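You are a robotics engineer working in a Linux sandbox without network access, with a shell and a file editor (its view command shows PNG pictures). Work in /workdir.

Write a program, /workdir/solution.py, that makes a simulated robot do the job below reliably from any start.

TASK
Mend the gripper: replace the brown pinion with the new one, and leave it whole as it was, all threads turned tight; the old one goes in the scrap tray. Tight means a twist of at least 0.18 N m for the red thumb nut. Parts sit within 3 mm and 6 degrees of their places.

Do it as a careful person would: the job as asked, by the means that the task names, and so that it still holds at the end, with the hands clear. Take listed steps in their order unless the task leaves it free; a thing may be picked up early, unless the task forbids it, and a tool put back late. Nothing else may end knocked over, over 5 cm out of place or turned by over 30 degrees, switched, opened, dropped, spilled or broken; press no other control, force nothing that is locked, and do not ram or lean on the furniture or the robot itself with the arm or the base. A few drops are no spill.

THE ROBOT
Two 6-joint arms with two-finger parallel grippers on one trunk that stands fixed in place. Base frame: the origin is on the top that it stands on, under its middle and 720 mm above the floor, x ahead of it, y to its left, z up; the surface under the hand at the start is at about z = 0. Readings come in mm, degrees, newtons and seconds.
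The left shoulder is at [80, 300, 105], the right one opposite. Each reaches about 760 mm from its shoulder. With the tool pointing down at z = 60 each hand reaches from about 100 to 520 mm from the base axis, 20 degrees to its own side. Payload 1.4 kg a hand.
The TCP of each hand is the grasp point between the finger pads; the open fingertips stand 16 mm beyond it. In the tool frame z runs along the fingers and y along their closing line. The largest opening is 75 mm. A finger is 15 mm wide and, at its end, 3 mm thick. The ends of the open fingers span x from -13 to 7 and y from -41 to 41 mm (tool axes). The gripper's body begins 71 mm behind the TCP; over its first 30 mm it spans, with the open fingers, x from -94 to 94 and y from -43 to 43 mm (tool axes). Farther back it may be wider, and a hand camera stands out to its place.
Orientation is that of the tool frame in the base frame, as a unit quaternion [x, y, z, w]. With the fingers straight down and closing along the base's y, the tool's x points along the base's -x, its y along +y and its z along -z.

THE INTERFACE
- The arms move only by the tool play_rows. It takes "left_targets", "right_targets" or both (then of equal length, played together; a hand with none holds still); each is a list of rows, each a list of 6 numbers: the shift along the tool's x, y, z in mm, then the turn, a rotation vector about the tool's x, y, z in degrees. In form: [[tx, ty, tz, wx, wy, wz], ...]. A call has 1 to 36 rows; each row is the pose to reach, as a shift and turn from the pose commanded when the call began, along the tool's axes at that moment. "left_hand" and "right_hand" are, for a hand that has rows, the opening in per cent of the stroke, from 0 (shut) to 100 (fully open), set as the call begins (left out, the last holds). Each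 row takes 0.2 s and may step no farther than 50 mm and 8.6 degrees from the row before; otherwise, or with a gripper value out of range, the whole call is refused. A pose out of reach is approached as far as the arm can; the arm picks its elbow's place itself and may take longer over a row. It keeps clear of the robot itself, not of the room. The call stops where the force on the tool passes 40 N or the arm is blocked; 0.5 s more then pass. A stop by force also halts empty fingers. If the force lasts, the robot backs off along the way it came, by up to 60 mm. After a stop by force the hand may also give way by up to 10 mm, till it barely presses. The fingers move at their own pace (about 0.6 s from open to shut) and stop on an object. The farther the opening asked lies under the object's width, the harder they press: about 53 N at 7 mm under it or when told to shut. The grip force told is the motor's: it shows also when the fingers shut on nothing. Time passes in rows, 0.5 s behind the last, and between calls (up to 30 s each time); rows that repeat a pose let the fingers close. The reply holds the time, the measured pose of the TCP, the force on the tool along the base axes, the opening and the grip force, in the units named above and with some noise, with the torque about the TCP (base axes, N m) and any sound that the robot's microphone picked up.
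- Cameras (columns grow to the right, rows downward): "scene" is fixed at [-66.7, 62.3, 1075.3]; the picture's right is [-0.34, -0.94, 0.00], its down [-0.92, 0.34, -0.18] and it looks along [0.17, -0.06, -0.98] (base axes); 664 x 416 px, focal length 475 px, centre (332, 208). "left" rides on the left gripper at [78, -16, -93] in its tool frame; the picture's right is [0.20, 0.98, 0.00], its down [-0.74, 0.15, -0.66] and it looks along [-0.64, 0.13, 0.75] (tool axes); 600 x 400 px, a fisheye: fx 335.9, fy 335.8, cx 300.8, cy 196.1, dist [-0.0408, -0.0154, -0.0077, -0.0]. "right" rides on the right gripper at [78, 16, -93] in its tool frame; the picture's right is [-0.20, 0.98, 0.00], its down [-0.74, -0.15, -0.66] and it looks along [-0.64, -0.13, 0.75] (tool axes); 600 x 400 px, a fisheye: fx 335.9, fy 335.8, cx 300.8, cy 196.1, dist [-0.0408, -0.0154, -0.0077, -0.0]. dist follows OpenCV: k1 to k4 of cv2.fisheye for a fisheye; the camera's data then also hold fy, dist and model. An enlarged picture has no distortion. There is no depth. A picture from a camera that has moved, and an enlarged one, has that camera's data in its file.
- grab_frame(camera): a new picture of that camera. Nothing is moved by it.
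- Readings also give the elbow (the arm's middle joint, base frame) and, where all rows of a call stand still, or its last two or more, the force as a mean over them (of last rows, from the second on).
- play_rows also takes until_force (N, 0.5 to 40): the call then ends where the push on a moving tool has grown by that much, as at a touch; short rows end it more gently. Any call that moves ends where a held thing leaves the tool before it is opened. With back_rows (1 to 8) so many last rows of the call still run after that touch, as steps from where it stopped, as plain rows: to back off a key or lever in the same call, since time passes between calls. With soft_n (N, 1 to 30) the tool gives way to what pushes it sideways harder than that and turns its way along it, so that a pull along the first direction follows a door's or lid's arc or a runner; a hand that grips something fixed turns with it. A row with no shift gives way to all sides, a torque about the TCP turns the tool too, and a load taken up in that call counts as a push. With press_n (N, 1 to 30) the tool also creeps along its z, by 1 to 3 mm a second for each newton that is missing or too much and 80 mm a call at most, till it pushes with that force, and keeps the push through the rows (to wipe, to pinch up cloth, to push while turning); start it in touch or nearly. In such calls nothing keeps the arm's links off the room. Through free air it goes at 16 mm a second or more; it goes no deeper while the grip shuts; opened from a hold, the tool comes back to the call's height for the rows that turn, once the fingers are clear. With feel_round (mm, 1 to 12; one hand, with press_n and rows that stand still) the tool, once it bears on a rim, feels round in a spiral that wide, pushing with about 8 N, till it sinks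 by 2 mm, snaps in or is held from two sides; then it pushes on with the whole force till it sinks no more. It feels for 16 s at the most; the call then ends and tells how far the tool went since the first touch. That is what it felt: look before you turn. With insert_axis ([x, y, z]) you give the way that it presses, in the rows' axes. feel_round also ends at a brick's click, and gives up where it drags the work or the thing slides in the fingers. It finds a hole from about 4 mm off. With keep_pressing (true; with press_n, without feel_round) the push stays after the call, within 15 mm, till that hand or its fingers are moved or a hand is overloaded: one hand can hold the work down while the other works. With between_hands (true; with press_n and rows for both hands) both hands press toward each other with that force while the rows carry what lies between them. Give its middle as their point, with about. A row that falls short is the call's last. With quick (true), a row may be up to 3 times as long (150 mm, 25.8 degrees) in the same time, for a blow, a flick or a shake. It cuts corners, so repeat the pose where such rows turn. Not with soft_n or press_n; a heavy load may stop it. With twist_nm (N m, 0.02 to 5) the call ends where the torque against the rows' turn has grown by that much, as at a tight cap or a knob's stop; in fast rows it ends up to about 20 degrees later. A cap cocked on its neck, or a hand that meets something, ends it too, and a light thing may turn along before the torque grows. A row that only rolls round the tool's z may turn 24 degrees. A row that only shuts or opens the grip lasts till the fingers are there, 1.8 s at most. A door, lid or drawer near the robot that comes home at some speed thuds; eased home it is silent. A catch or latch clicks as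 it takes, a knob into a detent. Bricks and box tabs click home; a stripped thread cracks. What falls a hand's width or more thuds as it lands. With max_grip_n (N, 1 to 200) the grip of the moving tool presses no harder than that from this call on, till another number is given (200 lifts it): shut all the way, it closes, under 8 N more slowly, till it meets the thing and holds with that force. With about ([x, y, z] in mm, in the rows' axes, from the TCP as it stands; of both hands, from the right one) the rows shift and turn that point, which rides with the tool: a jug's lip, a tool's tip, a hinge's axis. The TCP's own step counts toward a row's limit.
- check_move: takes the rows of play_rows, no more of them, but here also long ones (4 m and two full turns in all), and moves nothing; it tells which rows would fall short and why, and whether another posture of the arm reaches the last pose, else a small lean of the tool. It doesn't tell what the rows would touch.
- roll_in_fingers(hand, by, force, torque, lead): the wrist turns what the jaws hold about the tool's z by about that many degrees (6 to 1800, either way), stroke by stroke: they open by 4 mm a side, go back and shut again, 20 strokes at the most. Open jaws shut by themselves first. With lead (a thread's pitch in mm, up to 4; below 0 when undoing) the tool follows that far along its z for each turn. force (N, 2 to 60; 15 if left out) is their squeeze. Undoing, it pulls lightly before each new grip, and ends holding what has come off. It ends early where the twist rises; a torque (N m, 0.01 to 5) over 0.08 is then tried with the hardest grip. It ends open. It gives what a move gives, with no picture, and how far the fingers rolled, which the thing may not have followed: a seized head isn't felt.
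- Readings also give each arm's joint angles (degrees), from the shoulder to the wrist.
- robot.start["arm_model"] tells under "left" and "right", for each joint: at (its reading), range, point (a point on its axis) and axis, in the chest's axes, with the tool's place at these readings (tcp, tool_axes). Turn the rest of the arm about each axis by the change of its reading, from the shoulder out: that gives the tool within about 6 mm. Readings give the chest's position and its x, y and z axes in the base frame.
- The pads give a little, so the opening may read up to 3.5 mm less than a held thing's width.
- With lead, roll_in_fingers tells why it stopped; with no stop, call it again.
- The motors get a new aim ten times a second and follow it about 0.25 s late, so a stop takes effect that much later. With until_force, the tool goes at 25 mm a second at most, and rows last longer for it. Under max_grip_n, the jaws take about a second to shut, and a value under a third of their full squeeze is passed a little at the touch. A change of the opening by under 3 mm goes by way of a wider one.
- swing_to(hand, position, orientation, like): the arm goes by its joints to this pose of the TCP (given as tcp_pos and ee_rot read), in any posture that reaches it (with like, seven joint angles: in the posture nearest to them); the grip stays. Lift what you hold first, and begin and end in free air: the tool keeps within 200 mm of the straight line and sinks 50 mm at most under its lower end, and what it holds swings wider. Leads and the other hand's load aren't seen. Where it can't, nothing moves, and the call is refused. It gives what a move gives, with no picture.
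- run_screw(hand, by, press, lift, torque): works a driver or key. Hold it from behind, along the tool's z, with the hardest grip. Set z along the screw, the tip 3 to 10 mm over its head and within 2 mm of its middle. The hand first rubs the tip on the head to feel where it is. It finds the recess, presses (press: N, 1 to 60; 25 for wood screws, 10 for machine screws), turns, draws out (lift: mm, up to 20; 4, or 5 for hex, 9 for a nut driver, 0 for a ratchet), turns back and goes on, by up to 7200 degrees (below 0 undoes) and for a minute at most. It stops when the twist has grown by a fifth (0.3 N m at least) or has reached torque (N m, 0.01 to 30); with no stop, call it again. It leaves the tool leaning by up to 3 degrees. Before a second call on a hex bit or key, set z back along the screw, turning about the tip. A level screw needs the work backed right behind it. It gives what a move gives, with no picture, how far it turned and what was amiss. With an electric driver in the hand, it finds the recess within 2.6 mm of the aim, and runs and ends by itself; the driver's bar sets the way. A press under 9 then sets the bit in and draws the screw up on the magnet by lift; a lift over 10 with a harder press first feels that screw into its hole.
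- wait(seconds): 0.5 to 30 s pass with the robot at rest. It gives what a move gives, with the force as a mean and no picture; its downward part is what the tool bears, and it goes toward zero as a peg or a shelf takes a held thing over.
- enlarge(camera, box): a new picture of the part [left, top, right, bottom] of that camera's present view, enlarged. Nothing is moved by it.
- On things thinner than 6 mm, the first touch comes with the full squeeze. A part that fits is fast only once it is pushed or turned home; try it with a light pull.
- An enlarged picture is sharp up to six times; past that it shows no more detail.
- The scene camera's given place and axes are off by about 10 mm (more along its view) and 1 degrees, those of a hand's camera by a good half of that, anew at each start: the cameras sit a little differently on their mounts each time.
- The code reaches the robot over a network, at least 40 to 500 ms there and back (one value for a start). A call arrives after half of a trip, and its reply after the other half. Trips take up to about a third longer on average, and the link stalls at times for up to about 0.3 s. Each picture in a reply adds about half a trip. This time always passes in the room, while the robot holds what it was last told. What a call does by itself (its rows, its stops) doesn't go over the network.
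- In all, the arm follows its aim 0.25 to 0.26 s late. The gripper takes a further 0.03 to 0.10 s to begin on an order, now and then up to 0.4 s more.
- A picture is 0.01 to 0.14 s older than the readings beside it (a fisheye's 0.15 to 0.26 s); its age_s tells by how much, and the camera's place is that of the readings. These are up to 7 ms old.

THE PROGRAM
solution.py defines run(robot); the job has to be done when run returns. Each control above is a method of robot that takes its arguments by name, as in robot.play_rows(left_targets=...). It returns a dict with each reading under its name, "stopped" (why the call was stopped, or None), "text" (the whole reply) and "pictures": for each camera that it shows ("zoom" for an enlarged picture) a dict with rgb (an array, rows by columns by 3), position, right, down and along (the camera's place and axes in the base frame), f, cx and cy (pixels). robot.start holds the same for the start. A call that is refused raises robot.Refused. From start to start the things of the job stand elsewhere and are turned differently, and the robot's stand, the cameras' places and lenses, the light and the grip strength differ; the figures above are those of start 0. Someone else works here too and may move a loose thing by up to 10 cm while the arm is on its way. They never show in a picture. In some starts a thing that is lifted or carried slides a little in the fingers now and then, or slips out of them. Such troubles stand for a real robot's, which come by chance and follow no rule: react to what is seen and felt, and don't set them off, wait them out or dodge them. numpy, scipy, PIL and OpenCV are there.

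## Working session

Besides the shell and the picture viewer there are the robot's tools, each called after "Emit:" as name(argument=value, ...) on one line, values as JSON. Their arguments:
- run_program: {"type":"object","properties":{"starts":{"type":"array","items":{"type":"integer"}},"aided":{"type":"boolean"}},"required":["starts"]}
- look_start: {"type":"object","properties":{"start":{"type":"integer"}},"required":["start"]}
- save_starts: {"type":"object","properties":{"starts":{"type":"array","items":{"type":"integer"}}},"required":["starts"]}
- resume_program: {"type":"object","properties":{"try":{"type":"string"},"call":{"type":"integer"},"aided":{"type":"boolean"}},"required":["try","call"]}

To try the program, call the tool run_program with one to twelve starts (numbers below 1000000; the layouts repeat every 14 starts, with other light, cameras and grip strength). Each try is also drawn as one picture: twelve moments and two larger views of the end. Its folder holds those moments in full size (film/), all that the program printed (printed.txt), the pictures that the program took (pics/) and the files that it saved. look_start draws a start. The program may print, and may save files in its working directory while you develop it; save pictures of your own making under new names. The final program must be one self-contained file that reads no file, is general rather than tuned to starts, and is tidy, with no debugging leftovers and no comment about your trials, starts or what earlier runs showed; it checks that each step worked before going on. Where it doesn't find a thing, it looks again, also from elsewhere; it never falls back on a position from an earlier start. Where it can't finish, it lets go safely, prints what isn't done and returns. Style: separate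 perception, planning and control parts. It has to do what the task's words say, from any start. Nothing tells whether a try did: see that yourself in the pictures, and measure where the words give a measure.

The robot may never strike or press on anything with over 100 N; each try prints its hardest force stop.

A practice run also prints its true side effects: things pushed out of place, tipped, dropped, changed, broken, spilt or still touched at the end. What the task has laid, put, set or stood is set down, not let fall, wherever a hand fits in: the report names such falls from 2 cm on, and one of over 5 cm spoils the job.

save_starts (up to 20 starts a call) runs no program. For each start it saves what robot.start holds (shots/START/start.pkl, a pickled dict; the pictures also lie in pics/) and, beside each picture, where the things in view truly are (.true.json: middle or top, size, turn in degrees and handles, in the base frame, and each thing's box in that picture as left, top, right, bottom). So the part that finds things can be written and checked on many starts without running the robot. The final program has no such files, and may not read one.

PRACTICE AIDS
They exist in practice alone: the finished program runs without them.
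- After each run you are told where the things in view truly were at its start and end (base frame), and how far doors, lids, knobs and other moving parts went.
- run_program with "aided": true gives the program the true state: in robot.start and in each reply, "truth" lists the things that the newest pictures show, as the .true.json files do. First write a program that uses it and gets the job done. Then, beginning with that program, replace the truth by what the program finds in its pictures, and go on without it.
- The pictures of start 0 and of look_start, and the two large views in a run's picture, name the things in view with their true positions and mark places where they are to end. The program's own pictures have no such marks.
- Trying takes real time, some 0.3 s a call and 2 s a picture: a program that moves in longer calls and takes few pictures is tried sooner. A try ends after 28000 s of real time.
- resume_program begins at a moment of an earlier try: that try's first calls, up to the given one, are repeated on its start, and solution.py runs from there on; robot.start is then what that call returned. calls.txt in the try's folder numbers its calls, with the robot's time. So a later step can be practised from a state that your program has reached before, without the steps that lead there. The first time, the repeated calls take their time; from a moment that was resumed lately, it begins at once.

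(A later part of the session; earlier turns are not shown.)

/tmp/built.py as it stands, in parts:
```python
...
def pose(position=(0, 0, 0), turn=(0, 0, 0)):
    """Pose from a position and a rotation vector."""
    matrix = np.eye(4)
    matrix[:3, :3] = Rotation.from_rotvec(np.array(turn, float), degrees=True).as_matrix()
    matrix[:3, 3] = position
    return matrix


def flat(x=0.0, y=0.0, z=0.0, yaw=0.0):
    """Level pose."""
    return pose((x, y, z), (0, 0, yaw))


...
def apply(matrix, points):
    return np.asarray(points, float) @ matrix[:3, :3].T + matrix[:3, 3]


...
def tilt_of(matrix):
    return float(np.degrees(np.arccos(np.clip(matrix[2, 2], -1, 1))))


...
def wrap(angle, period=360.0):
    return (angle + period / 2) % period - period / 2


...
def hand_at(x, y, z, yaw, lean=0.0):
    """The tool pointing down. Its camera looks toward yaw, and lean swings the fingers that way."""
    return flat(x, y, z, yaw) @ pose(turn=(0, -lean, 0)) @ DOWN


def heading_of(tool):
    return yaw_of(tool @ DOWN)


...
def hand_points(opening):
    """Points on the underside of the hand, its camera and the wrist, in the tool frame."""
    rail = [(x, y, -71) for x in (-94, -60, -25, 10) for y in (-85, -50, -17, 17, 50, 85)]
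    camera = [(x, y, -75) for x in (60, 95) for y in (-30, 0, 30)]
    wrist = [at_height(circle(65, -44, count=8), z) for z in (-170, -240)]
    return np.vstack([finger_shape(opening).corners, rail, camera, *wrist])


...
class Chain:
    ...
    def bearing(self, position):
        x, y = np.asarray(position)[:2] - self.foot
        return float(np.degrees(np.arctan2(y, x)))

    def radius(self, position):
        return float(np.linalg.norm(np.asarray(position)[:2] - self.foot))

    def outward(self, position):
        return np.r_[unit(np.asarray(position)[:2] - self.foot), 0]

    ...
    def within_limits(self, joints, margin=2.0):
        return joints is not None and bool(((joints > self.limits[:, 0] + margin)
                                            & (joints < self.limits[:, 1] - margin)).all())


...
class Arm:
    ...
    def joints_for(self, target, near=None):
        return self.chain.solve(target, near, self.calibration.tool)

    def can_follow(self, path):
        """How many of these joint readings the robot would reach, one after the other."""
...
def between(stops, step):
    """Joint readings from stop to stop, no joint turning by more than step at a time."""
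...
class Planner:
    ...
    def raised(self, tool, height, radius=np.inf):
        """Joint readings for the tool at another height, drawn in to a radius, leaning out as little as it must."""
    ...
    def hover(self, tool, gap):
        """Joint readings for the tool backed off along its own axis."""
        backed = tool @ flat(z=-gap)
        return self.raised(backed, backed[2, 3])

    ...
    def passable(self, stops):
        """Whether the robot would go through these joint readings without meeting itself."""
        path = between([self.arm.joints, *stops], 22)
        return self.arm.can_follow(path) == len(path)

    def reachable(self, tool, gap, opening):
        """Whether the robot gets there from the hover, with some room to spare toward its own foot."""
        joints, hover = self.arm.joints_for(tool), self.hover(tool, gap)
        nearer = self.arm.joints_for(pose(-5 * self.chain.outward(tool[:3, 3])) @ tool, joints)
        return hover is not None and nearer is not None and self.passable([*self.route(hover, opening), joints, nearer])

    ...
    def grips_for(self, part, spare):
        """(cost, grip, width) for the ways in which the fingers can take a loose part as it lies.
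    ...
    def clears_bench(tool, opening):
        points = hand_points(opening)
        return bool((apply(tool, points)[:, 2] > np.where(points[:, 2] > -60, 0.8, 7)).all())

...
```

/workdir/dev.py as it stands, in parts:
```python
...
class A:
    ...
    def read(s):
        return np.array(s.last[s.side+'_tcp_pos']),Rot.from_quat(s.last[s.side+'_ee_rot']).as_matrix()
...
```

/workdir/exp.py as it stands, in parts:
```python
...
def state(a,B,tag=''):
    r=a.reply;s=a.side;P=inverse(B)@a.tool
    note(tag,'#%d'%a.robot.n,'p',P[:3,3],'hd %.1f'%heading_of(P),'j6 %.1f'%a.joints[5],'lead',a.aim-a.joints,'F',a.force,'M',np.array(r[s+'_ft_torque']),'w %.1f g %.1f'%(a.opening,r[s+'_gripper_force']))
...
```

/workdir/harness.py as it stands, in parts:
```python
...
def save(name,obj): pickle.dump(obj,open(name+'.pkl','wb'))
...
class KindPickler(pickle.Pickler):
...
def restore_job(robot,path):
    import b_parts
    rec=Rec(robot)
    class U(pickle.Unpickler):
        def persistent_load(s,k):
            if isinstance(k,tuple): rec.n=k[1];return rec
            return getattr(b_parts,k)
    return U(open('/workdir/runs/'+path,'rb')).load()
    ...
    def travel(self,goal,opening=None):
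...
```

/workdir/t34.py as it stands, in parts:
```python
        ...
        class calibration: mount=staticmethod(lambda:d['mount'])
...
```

```bash
cd /workdir && cat > t35.py <<'EOF'
from harness import *
from k_job import *
R=type('R',(),{'start':{},'Refused':Exception})()
for run,st in (('027_start51','st346'),('026_start37','st338')):
    job=restore_job(R,f'{run}/{st}.pkl');s=job.site;h=job.main;P=h.planner;part=s.new
    print(run,part.pose[:3,3],'radius',P.chain.radius(part.pose[:3,3]),h.arm.calibration.state[:12])
    print(P.chain.limits.T)
    G=P.grips_for(part,9);print(len(G))
    rows=[]
    for c,g,w in G:
        t=part.pose@g;j=h.arm.joints_for(t)
        if P.chain.within_limits(j,4):
            pts=hand_points(40);pts=apply(t,pts[pts[:,2]<-30]);r=np.linalg.norm(pts[:,:2]-P.chain.foot,axis=1)
            out=P.chain.outward(t[:3,3])
            rows.append((r.min(),c,tilt_of(t@DOWN),np.degrees(np.arcsin(-t[:3,2]@out)),wrap(heading_of(t)-P.chain.bearing(t[:3,3])),*j))
    rows.sort(reverse=True);print(len(rows));print(np.array(rows[:14]).round(0))
EOF
python t35.py; grep -h -B3 'pick new pinion' runs/026_start37/log.txt | cut -c1-200 | head; sed -n 211,300p runs/027_start51/log.txt | grep -o 'it does with.*' | cut -c1-200 | head
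```

```text
027_start51 [ 139.18 -311.12    0.  ] radius 79.93984981749388 [-0.57 -0.06 -1.02 -0.    0.6   0.47 -1.44 -0.47 -1.56  0.47  0.36  0.13]
[[-148.  -88.    2.  -88.    2. -118.]
 [ 173.  118.  175.   88.  178.  118.]]
190
132
[[ 44.  40.  38.  26.  43.  23.  13. 137.  68. 100. -12.]
 [ 44.  41.  38.  26.  43.  23.  13. 137.  68. 100. -12.]
 [ 40.  32.  23.   6.  74.  37. -12. 149.  63. 102. -29.]
 [ 40.  32.  22.   6.  74.  37. -12. 149.  63. 102. -29.]
 [ 38.  18.  15.   5. -70. -45. -20. 150.  63.  83.  35.]
 [ 38.  17.  15.   5. -70. -45. -20. 150.  63.  83.  35.]
 [ 34.  34.  30.  21.  44.  22.   4. 140.  66.  99. -15.]
 [ 34.  35.  30.  21.  44.  22.   4. 140.  66.  99. -15.]
 [ 33.  21.  15.  10.  46.  17. -14. 147.  63.  96. -21.]
 [ 33.  22.  15.  10.  46.  17. -14. 147.  63.  96. -21.]
 [ 30.   9.   0.   0.  48.   8. -33. 153.  62.  90. -30.]
 [ 30.   9.   0.  -0.  48.   8. -33. 153.  62.  90. -30.]
 [ 30.  15.   8.   5.  47.  13. -24. 150.  62.  94. -25.]
 [ 30.  15.   8.   5.  47.  13. -24. 150.  62.  94. -25.]]
026_start37 [ 136.94 -317.03    0.  ] radius 78.8806586700172 [-0.8   0.22 -1.07  0.    0.41  0.25 -1.18 -0.47 -1.8   0.18 -0.06  0.16]
[[-148.  -88.    2.  -88.    2. -118.]
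 [ 173.  118.  175.   88.  178.  118.]]
196
134
[[ 43.  44.  38.  23.  49.  23.  12. 138.  67. 101. -13.]
 [ 43.  45.  38.  23.  49.  23.  12. 138.  67. 101. -13.]
 [ 42.  22.  15.   7. -64. -46. -19. 150.  63.  84.  33.]
 [ 42.  21.  15.   7. -64. -46. -19. 150.  63.  84.  33.]
 [ 42.  31.  30.  30.  -5. -16.   8. 136.  67.  90.   4.]
 [ 42.  30.  30.  30.  -5. -16.   8. 136.  67.  90.   4.]
 [ 37.  13.   0.   0.  54.   7. -34. 153.  63.  91. -33.]
 [ 37.  13.   0.  -0.  54.   7. -34. 153.  63.  91. -33.]
 [ 36.  15.   8.   3. -65. -41. -28. 152.  63.  87.  39.]
 [ 36.  15.   8.   3. -65. -41. -28. 152.  63.  87.  39.]
 [ 36.  25.  15.   9.  52.  16. -15. 148.  63.  97. -23.]
 [ 36.  26.  15.   9.  52.  16. -15. 148.  63.  97. -23.]
 [ 35.  38.  30.  19.  50.  22.   3. 141.  66. 100. -16.]
 [ 35.  39.  30.  19.  50.  22.   3. 141.  66. 100. -16.]]
   #372 check_move None ["right hand would fall short: row 7, 8 (row 7: the arm would meet the robot's body; short by 31.0 mm and 0.0 degrees; no clear posture reaches the last pose from here; it does
   #373 check_move None ["right hand would fall short: row 3, 4, 5, 6, 7 (row 3: the arm would meet the robot's body; short by 4.0 mm and 1.0 degrees; no clear posture reaches the last pose from here;
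   #374 check_move None ['every row is in reach']
   pick new pinion tilt 0 lean 38 slant 38 width 34 [-8.82 -2.36 16.75]
--
   route: least cost 100707
   #413 check_move None ["right hand would fall short: row 5, 6, 7, 8, 9, 10, 11, 12, 13, 14, 15, 16, 17, 18, 19, 20, 21, 22, 23, 24, 25 (row 5: the arm would meet the robot's body; short by 10.0 mm a
   #414 check_move None ['every row is in reach']
   pick new pinion tilt 0 lean 37 slant 38 width 34 [-5.6  -5.6  15.16]
--
it does with the tool turned by [12.0, 9.0, 0.0] degrees about the base axes)"]
it does with the tool turned by [3.0, 30.0, 0.0] degrees about the base axes)"]
it does with the tool turned by [12.0, 9.0, 0.0] degrees about the base axes)"]
it does with the tool turned by [3.0, 30.0, 0.0] degrees about the base axes)"]
it does with the tool turned by [3.0, 30.0, -3.0] degrees about the base axes)"]
it does with the tool turned by [2.0, 15.0, 1.0] degrees about the base axes)"]
it does with the tool turned by [-12.0, 27.0, -2.0] degrees about the base axes)"]
it does with the tool turned by [3.0, 29.0, -6.0] degrees about the base axes)"]
it does with the tool turned by [-11.0, 27.0, -5.0] degrees about the base axes)"]
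it does with the tool turned by [-19.0, 23.0, 0.0] degrees about the base axes)"]
```

```bash
cd /workdir && cat > solution.py <<'EOF'
import sys; sys.path.insert(0,'/workdir')
from harness import *
from k_job import *
def run(robot):
    job=restore_job(robot,'027_start51/st346.pkl');h=job.main;arm=h.arm;P=h.planner;ch=P.chain
    h.travel(P.raised(hand_at(260,-310,0,0),110))
    out=[]
    for r in (70,80,90,105):
        print('r',r)
        for lean in (0,10,20,30,38,45,52):
            row=''
            for hd in range(-105,106,15):
                t=flat(60+r,-300,4.85)@flat(yaw=hd)@pose(turn=(0,lean,0))@DOWN@flat(z=-PAD-1)
                j=arm.joints_for(t);jh=arm.joints_for(flat(60,0,50)@t,j) if j is not None else None
                if not ch.within_limits(j,2) or jh is None: row+=' L ';continue
                path=between([arm.joints,jh,j],22)
                n=arm.can_follow(path);ok=n==len(path)
                out.append((r,lean,hd,t,j,ok))
                row+=(' o ' if P.clears_bench(t,43) else ' b ') if ok else ' x '
            print('%2d'%lean,row)
    save('map',out)
EOF
```

```text
(no output)
```

Emit:
resume_program(try="027_start51", call=346, aided=true)

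```text
start 51: the program ran to its end; ended at 891 s after 422 calls; force stops 0; side effects: none; picture: runs/028_start51/film.png
truly, at the start (base frame, mm): gripper body middle [122.0, -476.0, 31.0], turned -167.0 degrees; new pinion middle [147.0, -311.0, 5.0], turned 115.0 degrees; yellow jaw middle [137.0, -484.0, 52.0], turned -167.0 degrees; yellow jaw middle [108.0, -468.0, 52.0], turned 13.0 degrees; slotted cover middle [122.0, -476.0, 53.0], turned -167.0 degrees; red thumb nut middle [179.0, -464.0, 69.0], turned -167.0 degrees; red thumb nut middle [66.0, -489.0, 69.0], turned -167.0 degrees; brown pinion middle [122.0, -476.0, 33.0], turned -167.0 degrees; grip scrap top [69.0, -160.0, 4.0], turned 150.0 degrees; leaflet middle [419.0, -292.0, 133.0], turned -83.0 degrees; scrap tray middle [69.0, -160.0, 14.0], turned 150.0 degrees
truly, at the end (base frame, mm): gripper body middle [121.0, -475.0, 31.0], turned -165.0 degrees; new pinion middle [147.0, -311.0, 5.0], turned 115.0 degrees; yellow jaw middle [243.0, -392.0, 24.0], turned -121.0 degrees; yellow jaw middle [273.0, -520.0, 24.0], turned 136.0 degrees; slotted cover middle [5.0, -578.0, 8.0], turned 118.0 degrees; red thumb nut middle [125.0, -577.0, 16.0], turned 134.0 degrees; red thumb nut middle [200.0, -564.0, 16.0], turned -176.0 degrees; brown pinion middle [69.0, -160.0, 9.0], turned -45.0 degrees; grip scrap top [67.0, -159.0, 4.0], turned 150.0 degrees; leaflet middle [419.0, -292.0, 133.0], turned -83.0 degrees; scrap tray middle [67.0, -159.0, 14.0], turned 150.0 degrees
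r 70
 0  x  x  x  x  x  x  x  x  x  x  x  x  x  x  x 
10  x  x  x  x  x  x  x  x  x  x  x  x  x  x  x 
20  x  x  x  x  b  b  x  x  x  x  x  x  x  x  x 
30  x  x  x  b  b  b  x  x  x  x  x  x  x  x  x 
38  x  x  x  b  b  b  b  x  x  x  x  x  x  x  x 
45  x  x  x  b  b  b  b  b  b  x  x  x  x  x  x 
52  x  x  b  b  b  x  x  x  x  x  b  x  x  x  x 
r 80
 0  x  x  x  x  x  x  x  x  x  x  x  x  x  x  x 
10  x  x  x  x  o  o  x  x  x  x  x  x  x  x  x 
20  x  x  x  b  b  b  x  x  x  x  x  x  x  x  x 
30  x  x  b  b  b  b  b  x  x  x  x  x  x  x  x 
38  x  x  b  b  b  b  b  b  x  x  x  x  x  x  x 
45  x  x  b  b  b  b  b  x  b  b  b  x  x  x  x 
52  x  x  b  b  b  x  x  x  x  x  x  b  x  x  x 
r 90
 0  x  x  x  x  x  x  x  x  x  x  x  x  x  x  x 
10  x  x  x  x  o  o  x  x  x  x  x  x  x  x  x 
20  x  x  x  b  b  b  x  x  x  x  x  x  x  x  x 
30  x  x  b  b  b  b  b  x  x  x  x  x  x  x  x 
38  x  b  b  b  b  b  b  b  b  b  x  x  x  b  x 
45  x  b  b  b  b  b  x  x  x  b  b  b  x  x  x 
52  x  b  b  b  x  x  x  x  x  x  x  b  b  x  x 
r 105
 0  x  x  x  x  o  o  x  x  x  x  x  x  x  x  x 
10  x  x  o  o  o  o  x  x  x  x  x  o  o  o  x 
20  x  b  b  b  b  b  b  x  x  x  x  b  b  b  x 
30  x  b  b  b  b  b  b  b  b  b  b  b  b  b  x 
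38  x  b  b  b  b  b  b  b  b  b  b  b  b  b  x 
45  x  b  b  b  b  x  x  x  x  x  b  b  b  b  x 
52  b  b  b  b  x  x  x  x  x  x  x  b  b  b  x
```

```bash
cd /workdir && cat > solution.py <<'EOF'
import sys; sys.path.insert(0,'/workdir')
from harness import *
from k_job import *
def run(robot):
    job=restore_job(robot,'027_start51/st346.pkl');h=job.main;arm=h.arm;P=h.planner;ch=P.chain;part=job.site.new
    seen=[]
    for c,g,w in P.grips_for(part,9):
        t=part.pose@g
        if any(np.abs(t-o).max()<0.02 for o in seen): continue
        seen.append(t);j=arm.joints_for(t)
        if not ch.within_limits(j,4): continue
        hd=wrap(heading_of(t)-ch.bearing(t[:3,3]));lean=np.degrees(np.arcsin(-t[:3,2]@ch.outward(t[:3,3])))
        if lean<3: continue
        hv=P.hover(t,35);far=arm.joints_for(flat(100,0,70)@t,j);high=P.raised(hand_at(230,-250,0,15),110)
        res=[]
        near=arm.joints_for(pose(-5*ch.outward(t[:3,3]))@t,j)
        for stops in ([high,far,j],[high,far,j,near],[high,far,hv,j,near]):
            res.append(P.passable(stops) if all(s is not None for s in stops) else None)
        res.append(P.reachable(t,35,43))
        print('c%.0f hd %.0f lean %.0f/%.0f z%.1f'%(c,hd,tilt_of(t@DOWN),lean,t[2,3]),res)
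EOF
```

```text
(no output)
```

Emit:
resume_program(try="027_start51", call=346, aided=true)

```text
start 51: the program ran to its end; ended at 724 s after 68 calls; force stops 0; side effects: none; picture: runs/029_start51/film.png
truly, at the start (base frame, mm): gripper body middle [122.0, -476.0, 31.0], turned -167.0 degrees; new pinion middle [147.0, -311.0, 5.0], turned 115.0 degrees; yellow jaw middle [137.0, -484.0, 52.0], turned -167.0 degrees; yellow jaw middle [108.0, -468.0, 52.0], turned 13.0 degrees; slotted cover middle [122.0, -476.0, 53.0], turned -167.0 degrees; red thumb nut middle [179.0, -464.0, 69.0], turned -167.0 degrees; red thumb nut middle [66.0, -489.0, 69.0], turned -167.0 degrees; brown pinion middle [122.0, -476.0, 33.0], turned -167.0 degrees; grip scrap top [69.0, -160.0, 4.0], turned 150.0 degrees; leaflet middle [419.0, -292.0, 133.0], turned -83.0 degrees; scrap tray middle [69.0, -160.0, 14.0], turned 150.0 degrees
truly, at the end (base frame, mm): gripper body middle [121.0, -475.0, 31.0], turned -165.0 degrees; new pinion middle [147.0, -311.0, 5.0], turned 115.0 degrees; yellow jaw middle [243.0, -392.0, 24.0], turned -121.0 degrees; yellow jaw middle [273.0, -520.0, 24.0], turned 136.0 degrees; slotted cover middle [5.0, -578.0, 8.0], turned 118.0 degrees; red thumb nut middle [125.0, -577.0, 16.0], turned 134.0 degrees; red thumb nut middle [200.0, -564.0, 16.0], turned -176.0 degrees; brown pinion middle [69.0, -160.0, 9.0], turned -45.0 degrees; grip scrap top [67.0, -159.0, 4.0], turned 150.0 degrees; scrap tray middle [67.0, -159.0, 14.0], turned 150.0 degrees; leaflet middle [419.0, -292.0, 133.0], turned -83.0 degrees
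c11 hd 18 lean 8/7 z17.7 [False, False, False, False]
c15 hd -41 lean 8/6 z17.7 [False, False, False, False]
c15 hd 47 lean 8/5 z17.7 [False, False, False, False]
c17 hd 110 lean 15/5 z17.4 [False, False, False, False]
c17 hd -70 lean 15/5 z17.4 [False, False, False, False]
c17 hd 17 lean 15/14 z17.4 [False, False, False, False]
c19 hd -12 lean 8/7 z17.7 [False, False, False, False]
c21 hd -41 lean 15/11 z17.4 [True, True, True, True]
c21 hd 46 lean 15/10 z17.4 [False, False, False, False]
c24 hd 17 lean 23/21 z16.9 [False, False, False, False]
c25 hd -104 lean 15/4 z17.4 [False, False, False, False]
c25 hd -12 lean 15/15 z17.4 [False, False, False, False]
c25 hd 76 lean 15/4 z17.4 [False, False, False, False]
c28 hd 45 lean 23/16 z16.9 [False, False, False, False]
c32 hd 74 lean 23/6 z16.9 [False, False, False, False]
c34 hd 44 lean 30/21 z17.8 [False, False, False, False]
c40 hd 43 lean 38/26 z16.8 [False, False, False, False]
```

```bash
cd /workdir && grep -n -B14 -A26 '!! setback put in the cover | the cover doesn' runs/027_start44/log.txt | grep -v check_move | cut -c1-250; echo; grep -n -B8 -A14 '!! setback' runs/027_start47/log.txt | grep -v check_move| cut -c1-250
```

```text
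299-   sink [ 0.43 -0.15  0.09  0.03 -0.21  0.1 ] [ 0.2 -0.4  1.4] body 73,-520,31 y-88; pini 73,-520,33 y92; jaw 83,-507,58 y-88 t1; jaw 62,-533,52 y92; cove 207,-414,8 y-40; nut 178,-593,16 y-94; nut 163,-518,16 y-91
300-   sunk 4.59 
301-   sink [ 0.59 -0.67  0.33 -0.04 -0.2   0.06] [-0.1  0.4  1.7] body 73,-520,31 y-88; pini 73,-520,33 y92; jaw 83,-507,55 y-88 t1; jaw 62,-533,52 y92; cove 207,-414,8 y-40; nut 178,-593,16 y-94; nut 163,-518,16 y-91
302-   sink [ 0.54 -0.58 -1.32  0.11 -0.17 -0.17] [0.9 0.  3.7] body 73,-520,31 y-88; pini 73,-520,33 y92; jaw 83,-507,52 y-87 t1; jaw 62,-533,52 y92; cove 207,-414,8 y-40; nut 178,-593,16 y-94; nut 163,-518,16 y-91
303-  #477 track s0.78 n609 [-0.42 -0.78  0.02 -0.1   0.09 -0.18]
304-  #477 fitted jaw s0.85 n123 [-0.43 -0.37 -0.   -0.23  0.06  0.18]
305-== #477 t825 real1642 cpu60 mem213 put in the cover | body 73,-520,31 y-88; pini 73,-520,33 y92; jaw 84,-507,52 y-87; jaw 62,-533,52 y92; cove 207,-414,8 y-40; nut 178,-593,16 y-94; nut 163,-518,16 y-91; pini 234,-144,9 y110; tray 233,-145,14 y-8
308-   pick cover tilt 0 lean 0 slant 0 width 45 [ 0.   0.  24.5]
309-  #482 close cover s0.83 n503 [ 0.03 -0.39 -0.82 -0.6  -0.06 -0.09]
310-   merit 0.83 colour 0.92
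311-   surprise 4
312-   close_on [-0.63 -0.5  -0.04 -0.04  0.28 -0.11]
313:!! setback put in the cover | the cover doesn't sit right in the fingers | body 73,-520,31 y-88; pini 73,-520,33 y92; jaw 84,-507,52 y-87; jaw 62,-533,52 y92; cove 208,-414,8 y-40; nut 178,-593,16 y-94; nut 163,-518,16 y-91; pini 234,-144,9 y110;
314-== #486 t839 real1658 cpu61 mem213 put in the cover | body 73,-520,31 y-88; pini 73,-520,33 y92; jaw 84,-507,52 y-87; jaw 62,-533,52 y92; cove 208,-414,8 y-40; nut 178,-593,16 y-94; nut 163,-518,16 y-91; pini 234,-144,9 y110; tray 233,-145,14 y-8
315-   #487 play_rows stopped in row 1 (right hand): the held thing left the tool; the commanded pose is now the measured one ['stopped in row 1 (right hand): the held thing left the tool; the commanded pose is now the measured one']
316-!! setback put in the cover | the arm stopped (stopped in row 1 (right hand): the held thing left the tool; the commanded pose is now the measured one) | body 73,-520,31 y-88; pini 73,-520,33 y92; jaw 84,-507,52 y-87; jaw 62,-533,52 y92; cove 208
317-== #487 t840 real1659 cpu61 mem213 put in the cover | body 73,-520,31 y-88; pini 73,-520,33 y92; jaw 84,-507,52 y-87; jaw 62,-533,52 y92; cove 208,-414,8 y-40; nut 178,-593,16 y-94; nut 163,-518,16 y-91; pini 234,-144,9 y110; tray 233,-145,14 y-8
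320-  #496 close cover s0.83 n407 [-2.07  0.48 -0.45 -1.3   0.15 -0.12]
321-   merit 0.83 colour 0.95
322-   surprise 6
323-   found cover [ 202.06 -414.36   -0.18] tilt 0 off seat [-100.59  140.29  -45.24   -0.26   -0.07   47.72] body 73,-520,31 y-88; pini 73,-520,33 y92; jaw 84,-507,52 y-87; jaw 62,-533,52 y92; cove 208,-414,8 y-40; nut 178,-593,16 y-94; nut 163,-51
324-== #496 t850 real1670 cpu61 mem213 put in the cover | body 73,-520,31 y-88; pini 73,-520,33 y92; jaw 84,-507,52 y-87; jaw 62,-533,52 y92; cove 208,-414,8 y-40; nut 178,-593,16 y-94; nut 163,-518,16 y-91; pini 234,-144,9 y110; tray 233,-145,14 y-8
327-   pick cover tilt 0 lean 0 slant 0 width 45 [ 0.   0.  24.5]
328-  #501 close cover s0.82 n507 [ 0.64 -0.74 -0.35 -0.31 -0.28  0.06]
329-   merit 0.82 colour 0.93
330-   surprise 2
331-   close_on [-0.46  0.71 -0.8   0.02  0.1  -0.17]
332-  #507 held cover s0.77 n435 [-0.2  -0.28  0.45  0.29  0.09 -0.08]
334-  #513 close gripper s0.80 n694 [ 0.82  1.1  -0.11  0.03 -0.14  0.22]
335-   merit 0.80 colour 0.59
336-   surprise 1
337-  #514 held cover s0.78 n434 [ 0.03  0.   -0.15 -0.4  -0.16 -0.01]
338-  #517 track s0.73 n313 [-0.01 -0.27  0.19 -0.    0.11 -0.1 ]
339-  #517 held cover s0.79 n474 [ 0.06  0.03  0.05  0.22  0.1  -0.  ]

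315-== #461 t868 real1686 cpu63 mem221 put in the jaw | body 304,194,31 y-110; pini 304,194,33 y-22; jaw 319,201,52 y-110; jaw 337,339,24 y-168; cove 231,51,8 y-15; nut 186,169,16 y-157; nut 245,304,16 y-105; pini 185,433,9 y-27; tray 183,433,14 y-10
318-   pick jaw tilt 0 lean 0 slant 0 width 14 [-34.    1.5  48.4]
319-  #465 close jaw s0.74 n247 [-1.65  1.06 -1.26  0.12  0.31  0.43]
320-   merit 0.74 colour 0.84
321-   surprise 4
322-   close_on [ 0.4   0.47  0.44  0.07 -0.2   0.06]
323:!! setback put in the jaw | the fingers shut to 0 mm on the jaw | body 304,194,31 y-110; pini 304,194,33 y-22; jaw 319,201,52 y-110; jaw 377,299,24 y175; cove 231,51,8 y-15; nut 186,169,16 y-157; nut 245,304,16 y-105; pini 185,433,9 y-27; tray 18
324-== #471 t884 real1704 cpu63 mem221 put in the jaw | body 304,194,31 y-110; pini 304,194,33 y-22; jaw 319,201,52 y-110; jaw 377,299,24 y175; cove 231,51,8 y-15; nut 186,169,16 y-157; nut 245,304,16 y-105; pini 185,433,9 y-27; tray 183,433,14 y-102
327-  #478 close jaw s0.30 n148 [-29.78  31.78  -0.4   -0.26  -0.16 -10.83]
328-   traces 0.00 [ -400. -1000.]
329-   merit 0.01 colour 0.01
330-   spot jaw 0.41 s0.41 n82 g1.00 [343.38 190.88   1.06]
331-   spot jaw 0.44 s0.44 n63 g1.00 [318.79 183.73  -1.35]
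332-   spot jaw 0.57 s0.57 n61 g1.00 [326.04 175.94  -0.39]
333-   spot jaw 0.57 s0.57 n69 g1.00 [347.82 180.87  -3.6 ]
334-   traces 0.00 [ -400. -1000.]
336-  #482 close jaw s0.07 n69 [ 0.65  0.52  0.29  0.17 -0.02  0.11]
337-   traces 0.00 [ -400. -1000.]
```

```bash
cd /workdir && python - <<'EOF'
import glob,re
for d in sorted(glob.glob('runs/027*')):
    L=open(d+'/log.txt').read().split('\n');cur=None;seqs=[]
    for l in L:
        if l.startswith('=='):
            cur=[] if 'put in the thumb' in l else None
            if cur is not None: seqs.append(cur)
        m=re.match(r'\s+press (\S+) twist (\S+)',l)
        if m and cur is not None: cur.append((int(m[1]),float(m[2])))
    for s in seqs:
        tw=[t for a,t in s]
        print(d[-7:],'n%d'%len(s),'base %.2f'%(sorted(tw)[len(tw)//4]),' '.join('%.2f'%t for t in tw[-9:]))
EOF
```

```text
start41 n33 base 0.04 0.08 0.01 -0.06 0.05 0.09 0.12 0.30 0.35 0.41
start41 n35 base -0.00 0.03 0.04 0.08 0.16 0.16 0.25 0.27 0.31 0.36
start42 n35 base 0.02 0.02 0.03 0.14 0.15 0.16 0.21 0.24 0.31 0.41
start42 n33 base 0.04 0.07 0.06 0.03 0.04 0.09 0.25 0.27 0.33 0.39
start43 n38 base 0.09 0.10 0.13 0.10 0.10 0.20 0.24 0.26 0.28 0.50
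start43 n33 base 0.08 0.10 0.08 0.10 0.13 0.13 0.20 0.28 0.35 0.32
start44 n34 base 0.01 0.02 0.06 0.10 0.12 0.21 0.25 0.32 0.31 0.33
start44 n33 base 0.01 0.05 -0.02 0.03 0.04 0.09 0.22 0.29 0.30 0.36
start45 n31 base 0.02 0.04 0.03 0.04 0.06 0.13 0.26 0.30 0.35 0.41
start45 n34 base 0.05 0.06 0.07 0.11 0.14 0.18 0.27 0.28 0.32 0.38
start46 n35 base -0.01 0.04 0.08 0.20 0.16 0.17 0.22 0.33 0.29 0.40
start46 n33 base 0.03 0.01 0.03 0.02 0.04 0.06 0.07 0.34 0.31 0.37
start47 n34 base 0.03 0.04 0.05 0.11 0.14 0.19 0.23 0.28 0.36 0.36
start47 n33 base 0.02 0.03 0.08 0.08 0.21 0.30 0.24 0.26 0.39 0.40
start48 n33 base 0.04 0.12 0.08 0.12 0.08 0.22 0.20 0.30 0.36 0.38
start48 n32 base 0.01 0.01 0.04 0.06 0.09 0.18 0.27 0.29 0.32 0.35
start49 n58 base 0.10 0.03 0.02 0.11 0.14 0.17 0.13 0.00 0.42 0.37
start49 n40 base 0.06 0.19 0.19 0.27 0.29 0.34 0.22 0.14 0.35 0.60
start50 n35 base 0.04 0.03 0.06 0.10 0.19 0.16 0.20 0.25 0.36 0.34
start50 n39 base 0.04 0.12 0.23 0.26 0.27 0.22 0.16 0.30 0.33 0.41
start52 n37 base 0.03 0.09 0.13 0.11 0.15 0.19 0.24 0.29 0.34 0.39
start52 n35 base 0.02 0.03 0.02 0.15 0.19 0.20 0.28 0.26 0.33 0.37
```

```bash
cd /workdir && grep -h '^   press\|== ' runs/027_start49/log.txt | tail -104 | awk '/==/{print;next}{print}' | sed 's/j6 lead//' | cut -c1-230 | awk 'NR>=28 && NR<=62 || NR>=88'
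```

```text
   press -106 twist 0.06  -1.12 [ 5.9 -3.8 25.3] [-0.44, -0.18, 0.1] [ 0.46 -5.4   1.98 -0.57 -0.86] body 247,230,31 y-53; nut 172,159,16 y-113; nut 282,183,70 y93
   press -118 twist 0.00  -0.72 [ 4.5 -4.7 24.9] [-0.3, -0.44, 0.04] [ 0.32 -5.95  2.02 -0.35 -0.79] body 247,230,31 y-53; nut 172,159,16 y-113; nut 282,183,69 y81
   press -130 twist 0.00  -0.71 [ 6.1 -4.  25.1] [-0.41, -0.55, 0.04] [ 0.5  -5.61  2.03 -0.03 -0.86] body 247,230,31 y-53; nut 172,159,16 y-113; nut 282,183,69 y70
   press -142 twist 0.00  0.07 [ 7.2 -5.3 25.5] [-0.43, -0.18, 0.04] [ 1.08 -5.45  2.23  0.18 -1.04] body 247,230,31 y-53; nut 172,159,16 y-113; nut 282,183,69 y57
   press -154 twist -0.03  0.36 [ 7.1 -4.5 25.5] [-0.47, -0.27, 0.01] [ 1.01 -5.84  2.05  0.3  -1.06] body 247,230,31 y-53; nut 172,159,16 y-113; nut 282,183,69 y45
   press -166 twist -0.01  0.52 [ 7.1 -4.  24.5] [-0.36, -0.11, 0.03] [ 1.02 -6.06  2.35  0.32 -1.15] body 247,230,31 y-53; nut 172,159,16 y-113; nut 282,183,69 y33
   press -4 twist 0.16  -1.66 [ 2.3 -2.8 22.2] [-0.41, -0.56, 0.2] [ 2.06 -4.12  4.31 -1.37 -0.96] body 247,230,31 y-53; nut 172,159,16 y-113; nut 282,183,69 y30
   press -7 twist 0.18  -1.48 [ 0.6 -4.3 23.2] [-0.31, -0.47, 0.22] [ 1.88 -4.57  4.29 -1.38 -0.96] body 247,230,31 y-53; nut 172,159,16 y-113; nut 282,183,69 y27
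   press -10 twist 0.21  -1.53 [ 2.1 -3.7 21.9] [-0.48, -0.5, 0.25] [ 1.8  -4.83  4.23 -1.3  -1.01] body 247,230,31 y-53; nut 172,159,16 y-113; nut 282,183,69 y23
   press -14 twist 0.13  -1.51 [ 0.8 -4.6 22.8] [-0.24, -0.78, 0.17] [ 1.93 -4.75  4.2  -1.16 -1.13] body 247,230,31 y-53; nut 172,159,16 y-113; nut 282,183,69 y20
   press -18 twist 0.15  -1.68 [ 0.5 -3.9 21.2] [-0.5, -0.7, 0.19] [ 1.83 -4.75  4.18 -1.2  -1.15] body 247,230,31 y-53; nut 172,159,16 y-113; nut 282,183,69 y17
   press -21 twist 0.11  -1.81 [ 1.  -3.6 21.2] [-0.45, -0.59, 0.15] [ 1.51 -4.59  3.94 -1.23 -1.12] body 247,230,31 y-53; nut 172,159,16 y-113; nut 282,183,69 y13
   press -24 twist 0.15  -2.11 [ 2.7 -4.  22.7] [-0.3, -0.36, 0.19] [ 1.51 -4.71  4.22 -1.15 -1.04] body 247,230,31 y-53; nut 172,159,16 y-113; nut 282,183,69 y10
   press -28 twist 0.12  -1.57 [ 1.3 -4.  21.7] [-0.31, -0.59, 0.16] [ 1.34 -4.61  4.04 -1.04 -1.08] body 247,230,31 y-53; nut 172,159,16 y-113; nut 282,183,69 y6
   press -32 twist 0.18  -1.80 [ 0.  -3.9 22.2] [-0.61, -0.66, 0.22] [ 1.12 -4.58  3.92 -1.1  -1.11] body 247,230,31 y-53; nut 172,159,16 y-113; nut 282,183,69 y3
   press -35 twist 0.14  -1.91 [ 1.  -3.8 22.5] [-0.48, -0.57, 0.18] [ 1.08 -4.57  3.56 -1.06 -0.99] body 247,230,31 y-53; nut 172,159,16 y-113; nut 282,183,69 y-1
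   press -38 twist 0.16  -2.00 [ 0.9 -4.  22.6] [-0.37, -0.43, 0.2] [ 0.64 -4.43  3.51 -0.93 -0.77] body 247,230,31 y-53; nut 172,159,16 y-113; nut 282,183,69 y-4
   press -42 twist 0.13  -1.93 [-0.1 -1.8 21.3] [-0.64, -0.64, 0.17] [ 0.02 -4.04  3.29 -0.92 -0.9 ] body 247,230,31 y-53; nut 172,159,16 y-113; nut 282,183,69 y-8
   press -46 twist 0.13  -1.99 [ 1.  -1.5 22.7] [-0.42, -0.5, 0.17] [ 0.08 -4.29  3.34 -0.86 -0.73] body 247,230,31 y-53; nut 172,159,16 y-113; nut 282,183,69 y-11
   press -49 twist 0.08  -1.91 [ 2.3 -2.  22.4] [-0.57, -0.64, 0.12] [ 0.7  -3.51  3.04 -0.83 -0.84] body 247,230,31 y-53; nut 172,159,16 y-113; nut 282,183,69 y-14
   press -52 twist 0.14  -1.97 [ 0.9 -2.  23. ] [-0.56, -0.61, 0.18] [-0.37 -3.93  2.83 -0.74 -0.71] body 247,230,31 y-53; nut 172,159,16 y-113; nut 282,183,69 y-18
   press -56 twist 0.12  -1.89 [ 0.9 -2.9 22.2] [-0.49, -0.47, 0.16] [-0.47 -4.05  2.79 -0.72 -0.68] body 247,230,31 y-53; nut 172,159,16 y-113; nut 282,183,69 y-21
   press -60 twist 0.11  -1.84 [ 1.3 -1.8 22.6] [-0.46, -0.7, 0.15] [-0.81 -3.85  3.11 -0.71 -0.86] body 247,230,31 y-53; nut 172,159,16 y-113; nut 282,183,69 y-25
   press -72 twist 0.10  -1.88 [ 1.1 -2.8 22.7] [-0.61, -0.52, 0.14] [-0.66 -3.73  2.13 -0.62 -0.77] body 247,230,31 y-53; nut 172,159,16 y-113; nut 282,183,69 y-37
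   press -84 twist 0.09  -1.88 [ 1.  -2.7 23.3] [-0.43, -0.54, 0.13] [-0.87 -3.37  1.71 -0.49 -0.71] body 247,230,31 y-53; nut 172,159,16 y-113; nut 282,183,69 y-48
   press -96 twist 0.03  -1.24 [ 2.8 -3.6 24.1] [-0.31, -0.38, 0.07] [-0.79 -3.55  2.14 -0.4  -0.73] body 247,230,31 y-53; nut 172,159,16 y-113; nut 282,183,69 y-61
   press -108 twist 0.00  -1.12 [ 5.7 -4.5 25.7] [-0.29, -0.3, 0.04] [-0.68 -3.71  2.18 -0.54 -0.5 ] body 247,230,31 y-53; nut 172,159,16 y-113; nut 282,183,69 y-72
   press -120 twist 0.03  -1.06 [ 5.  -5.3 25.1] [-0.25, -0.39, 0.07] [-0.55 -3.84  2.02 -0.42 -0.53] body 247,230,31 y-53; nut 172,159,16 y-113; nut 282,183,69 y-84
   press -132 twist 0.02  -1.19 [ 4.  -4.3 24.1] [-0.45, -0.5, 0.06] [ 0.18 -3.06  2.06 -0.06 -0.51] body 247,230,31 y-53; nut 172,159,16 y-113; nut 282,183,69 y-95
   press -144 twist 0.11  -1.26 [ 4.6 -5.  24.8] [-0.38, -0.49, 0.15] [ 1.05 -2.88  2.13  0.23 -0.61] body 247,230,31 y-53; nut 172,159,16 y-113; nut 282,183,69 y-107
   press -156 twist 0.14  -1.78 [ 5.1 -5.  25. ] [-0.33, -0.64, 0.18] [ 1.34 -3.31  2.35  0.34 -0.46] body 247,230,31 y-53; nut 172,159,16 y-113; nut 282,183,69 y-117
   press -159 twist 0.17  -1.90 [ 5.  -5.1 26. ] [-0.36, -0.62, 0.21] [ 1.34 -3.15  2.43  0.5  -0.42] body 247,230,31 y-53; nut 172,159,16 y-113; nut 282,183,69 y-120
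   press -162 twist 0.13  -1.33 [ 5.3 -4.4 24.2] [-0.43, -0.58, 0.17] [ 1.32 -3.57  2.57  0.5  -0.22] body 247,230,31 y-53; nut 172,159,16 y-113; nut 282,183,69 y-122
   press -166 twist 0.00  0.05 [ 5.6 -3.5 24.2] [-0.46, -0.33, 0.04] [ 1.18 -4.56  3.    0.33 -0.84] body 247,230,31 y-53; nut 172,159,16 y-113; nut 282,183,69 y-122
   press -4 twist 0.42  -3.39 [ 1.4 -5.8 22.1] [-0.25, -0.44, 0.46] [ 2.51 -3.97  4.33 -1.35 -0.95] body 247,229,31 y-53; nut 172,159,16 y-113; nut 282,183,69 y-122
   press -54 twist 0.13  1.33 [-7.   8.4 23. ] [-0.18, -0.34, 0.17] [-1.88 -0.03  2.42  0.05 -0.05] body 249,232,31 y-57; nut 217,281,69 y14; nut 281,184,69 y-127
   press -66 twist 0.03  1.68 [-7.1  7.7 21.6] [0.07, -0.37, 0.07] [-2.04 -0.12  2.86  0.2   0.  ] body 249,232,31 y-57; nut 217,281,69 y2; nut 281,184,69 y-128
   press -78 twist 0.08  1.51 [-6.6  8.2 23.1] [-0.15, -0.37, 0.12] [-2.    0.21  2.72  0.19  0.18] body 249,232,31 y-57; nut 217,281,69 y-10; nut 281,184,69 y-128
   press -90 twist 0.08  1.13 [-7.4  9.1 21.1] [-0.23, -0.5, 0.12] [-2.04  0.21  2.94  0.16  0.19] body 249,232,31 y-57; nut 217,281,69 y-22; nut 281,184,69 y-128
   press -102 twist 0.06  0.59 [-2.6  6.  26.7] [0.1, -0.18, 0.1] [-2.09  0.55  1.87 -0.02  0.8 ] body 249,232,31 y-57; nut 217,281,69 y-34; nut 281,184,69 y-128
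   press -114 twist 0.05  0.34 [-2.5  8.5 25.3] [-0.06, -0.11, 0.09] [-2.22  0.66  2.12 -0.16  1.02] body 249,232,31 y-57; nut 217,281,69 y-46; nut 281,184,69 y-128
   press -126 twist 0.03  -0.33 [-2.2  7.4 25.3] [0.17, -0.16, 0.07] [-2.07  0.99  2.25  0.07  1.14] body 249,232,31 y-57; nut 217,281,69 y-58; nut 281,184,69 y-128
   press -138 twist 0.07  -0.86 [-3.4  7.8 25.5] [-0.18, -0.44, 0.11] [-1.99  0.87  2.53 -0.02  1.25] body 249,232,31 y-57; nut 217,281,69 y-70; nut 281,184,69 y-128
   press -150 twist 0.19  -2.26 [-2.7  6.6 26.6] [0.08, -0.13, 0.23] [-1.97  1.45  2.84 -0.39  1.42] body 249,232,31 y-57; nut 217,281,69 y-81; nut 281,184,69 y-128
   press -153 twist 0.19  -2.55 [-3.2  6.8 25.3] [0.04, -0.4, 0.23] [-2.01  1.35  2.91 -0.27  1.56] body 249,232,31 y-57; nut 217,281,69 y-84; nut 281,184,69 y-128
   press -156 twist 0.27  -3.11 [-2.5  8.2 24.4] [-0.09, -0.42, 0.31] [-2.    1.16  3.27 -0.13  1.64] body 249,232,31 y-57; nut 217,281,69 y-86; nut 281,184,69 y-128
   press -160 twist 0.29  -3.33 [-1.6  9.  23.7] [0.01, -0.28, 0.33] [-1.92  1.18  3.17 -0.17  1.54] body 249,232,31 y-57; nut 217,281,69 y-89; nut 281,184,69 y-128
   press -164 twist 0.34  -3.89 [-1.5  7.4 24.7] [-0.07, -0.23, 0.38] [-1.78  1.49  3.14 -0.33  1.75] body 249,232,31 y-57; nut 217,281,69 y-92; nut 280,184,69 y-128
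   press -167 twist 0.22  -3.17 [-1.6  8.1 24.8] [-0.07, -0.07, 0.26] [-3.41  2.26  3.37 -0.76  2.25] body 248,230,31 y-59; nut 219,280,69 y-97; nut 278,180,69 y-130
   press -170 twist 0.14  -2.65 [-0.6  8.8 23.8] [-0.06, 0.15, 0.18] [-5.51  3.78  3.52 -1.46  2.31] body 246,227,31 y-64; nut 221,279,69 y-101; nut 272,175,69 y-134
   press -4 twist 0.35  -1.28 [-6.2  5.  22.5] [0.26, -0.34, 0.39] [-1.2  -0.02  1.29  0.07 -0.4 ] body 246,227,31 y-64; nut 221,279,69 y-102; nut 272,175,69 y-135
   press -7 twist 0.60  -2.08 [-4.6  4.2 23.8] [0.38, -0.17, 0.64] [-1.58 -0.1   1.49  0.18 -0.87] body 246,227,31 y-64; nut 221,279,69 y-104; nut 272,175,69 y-135
```

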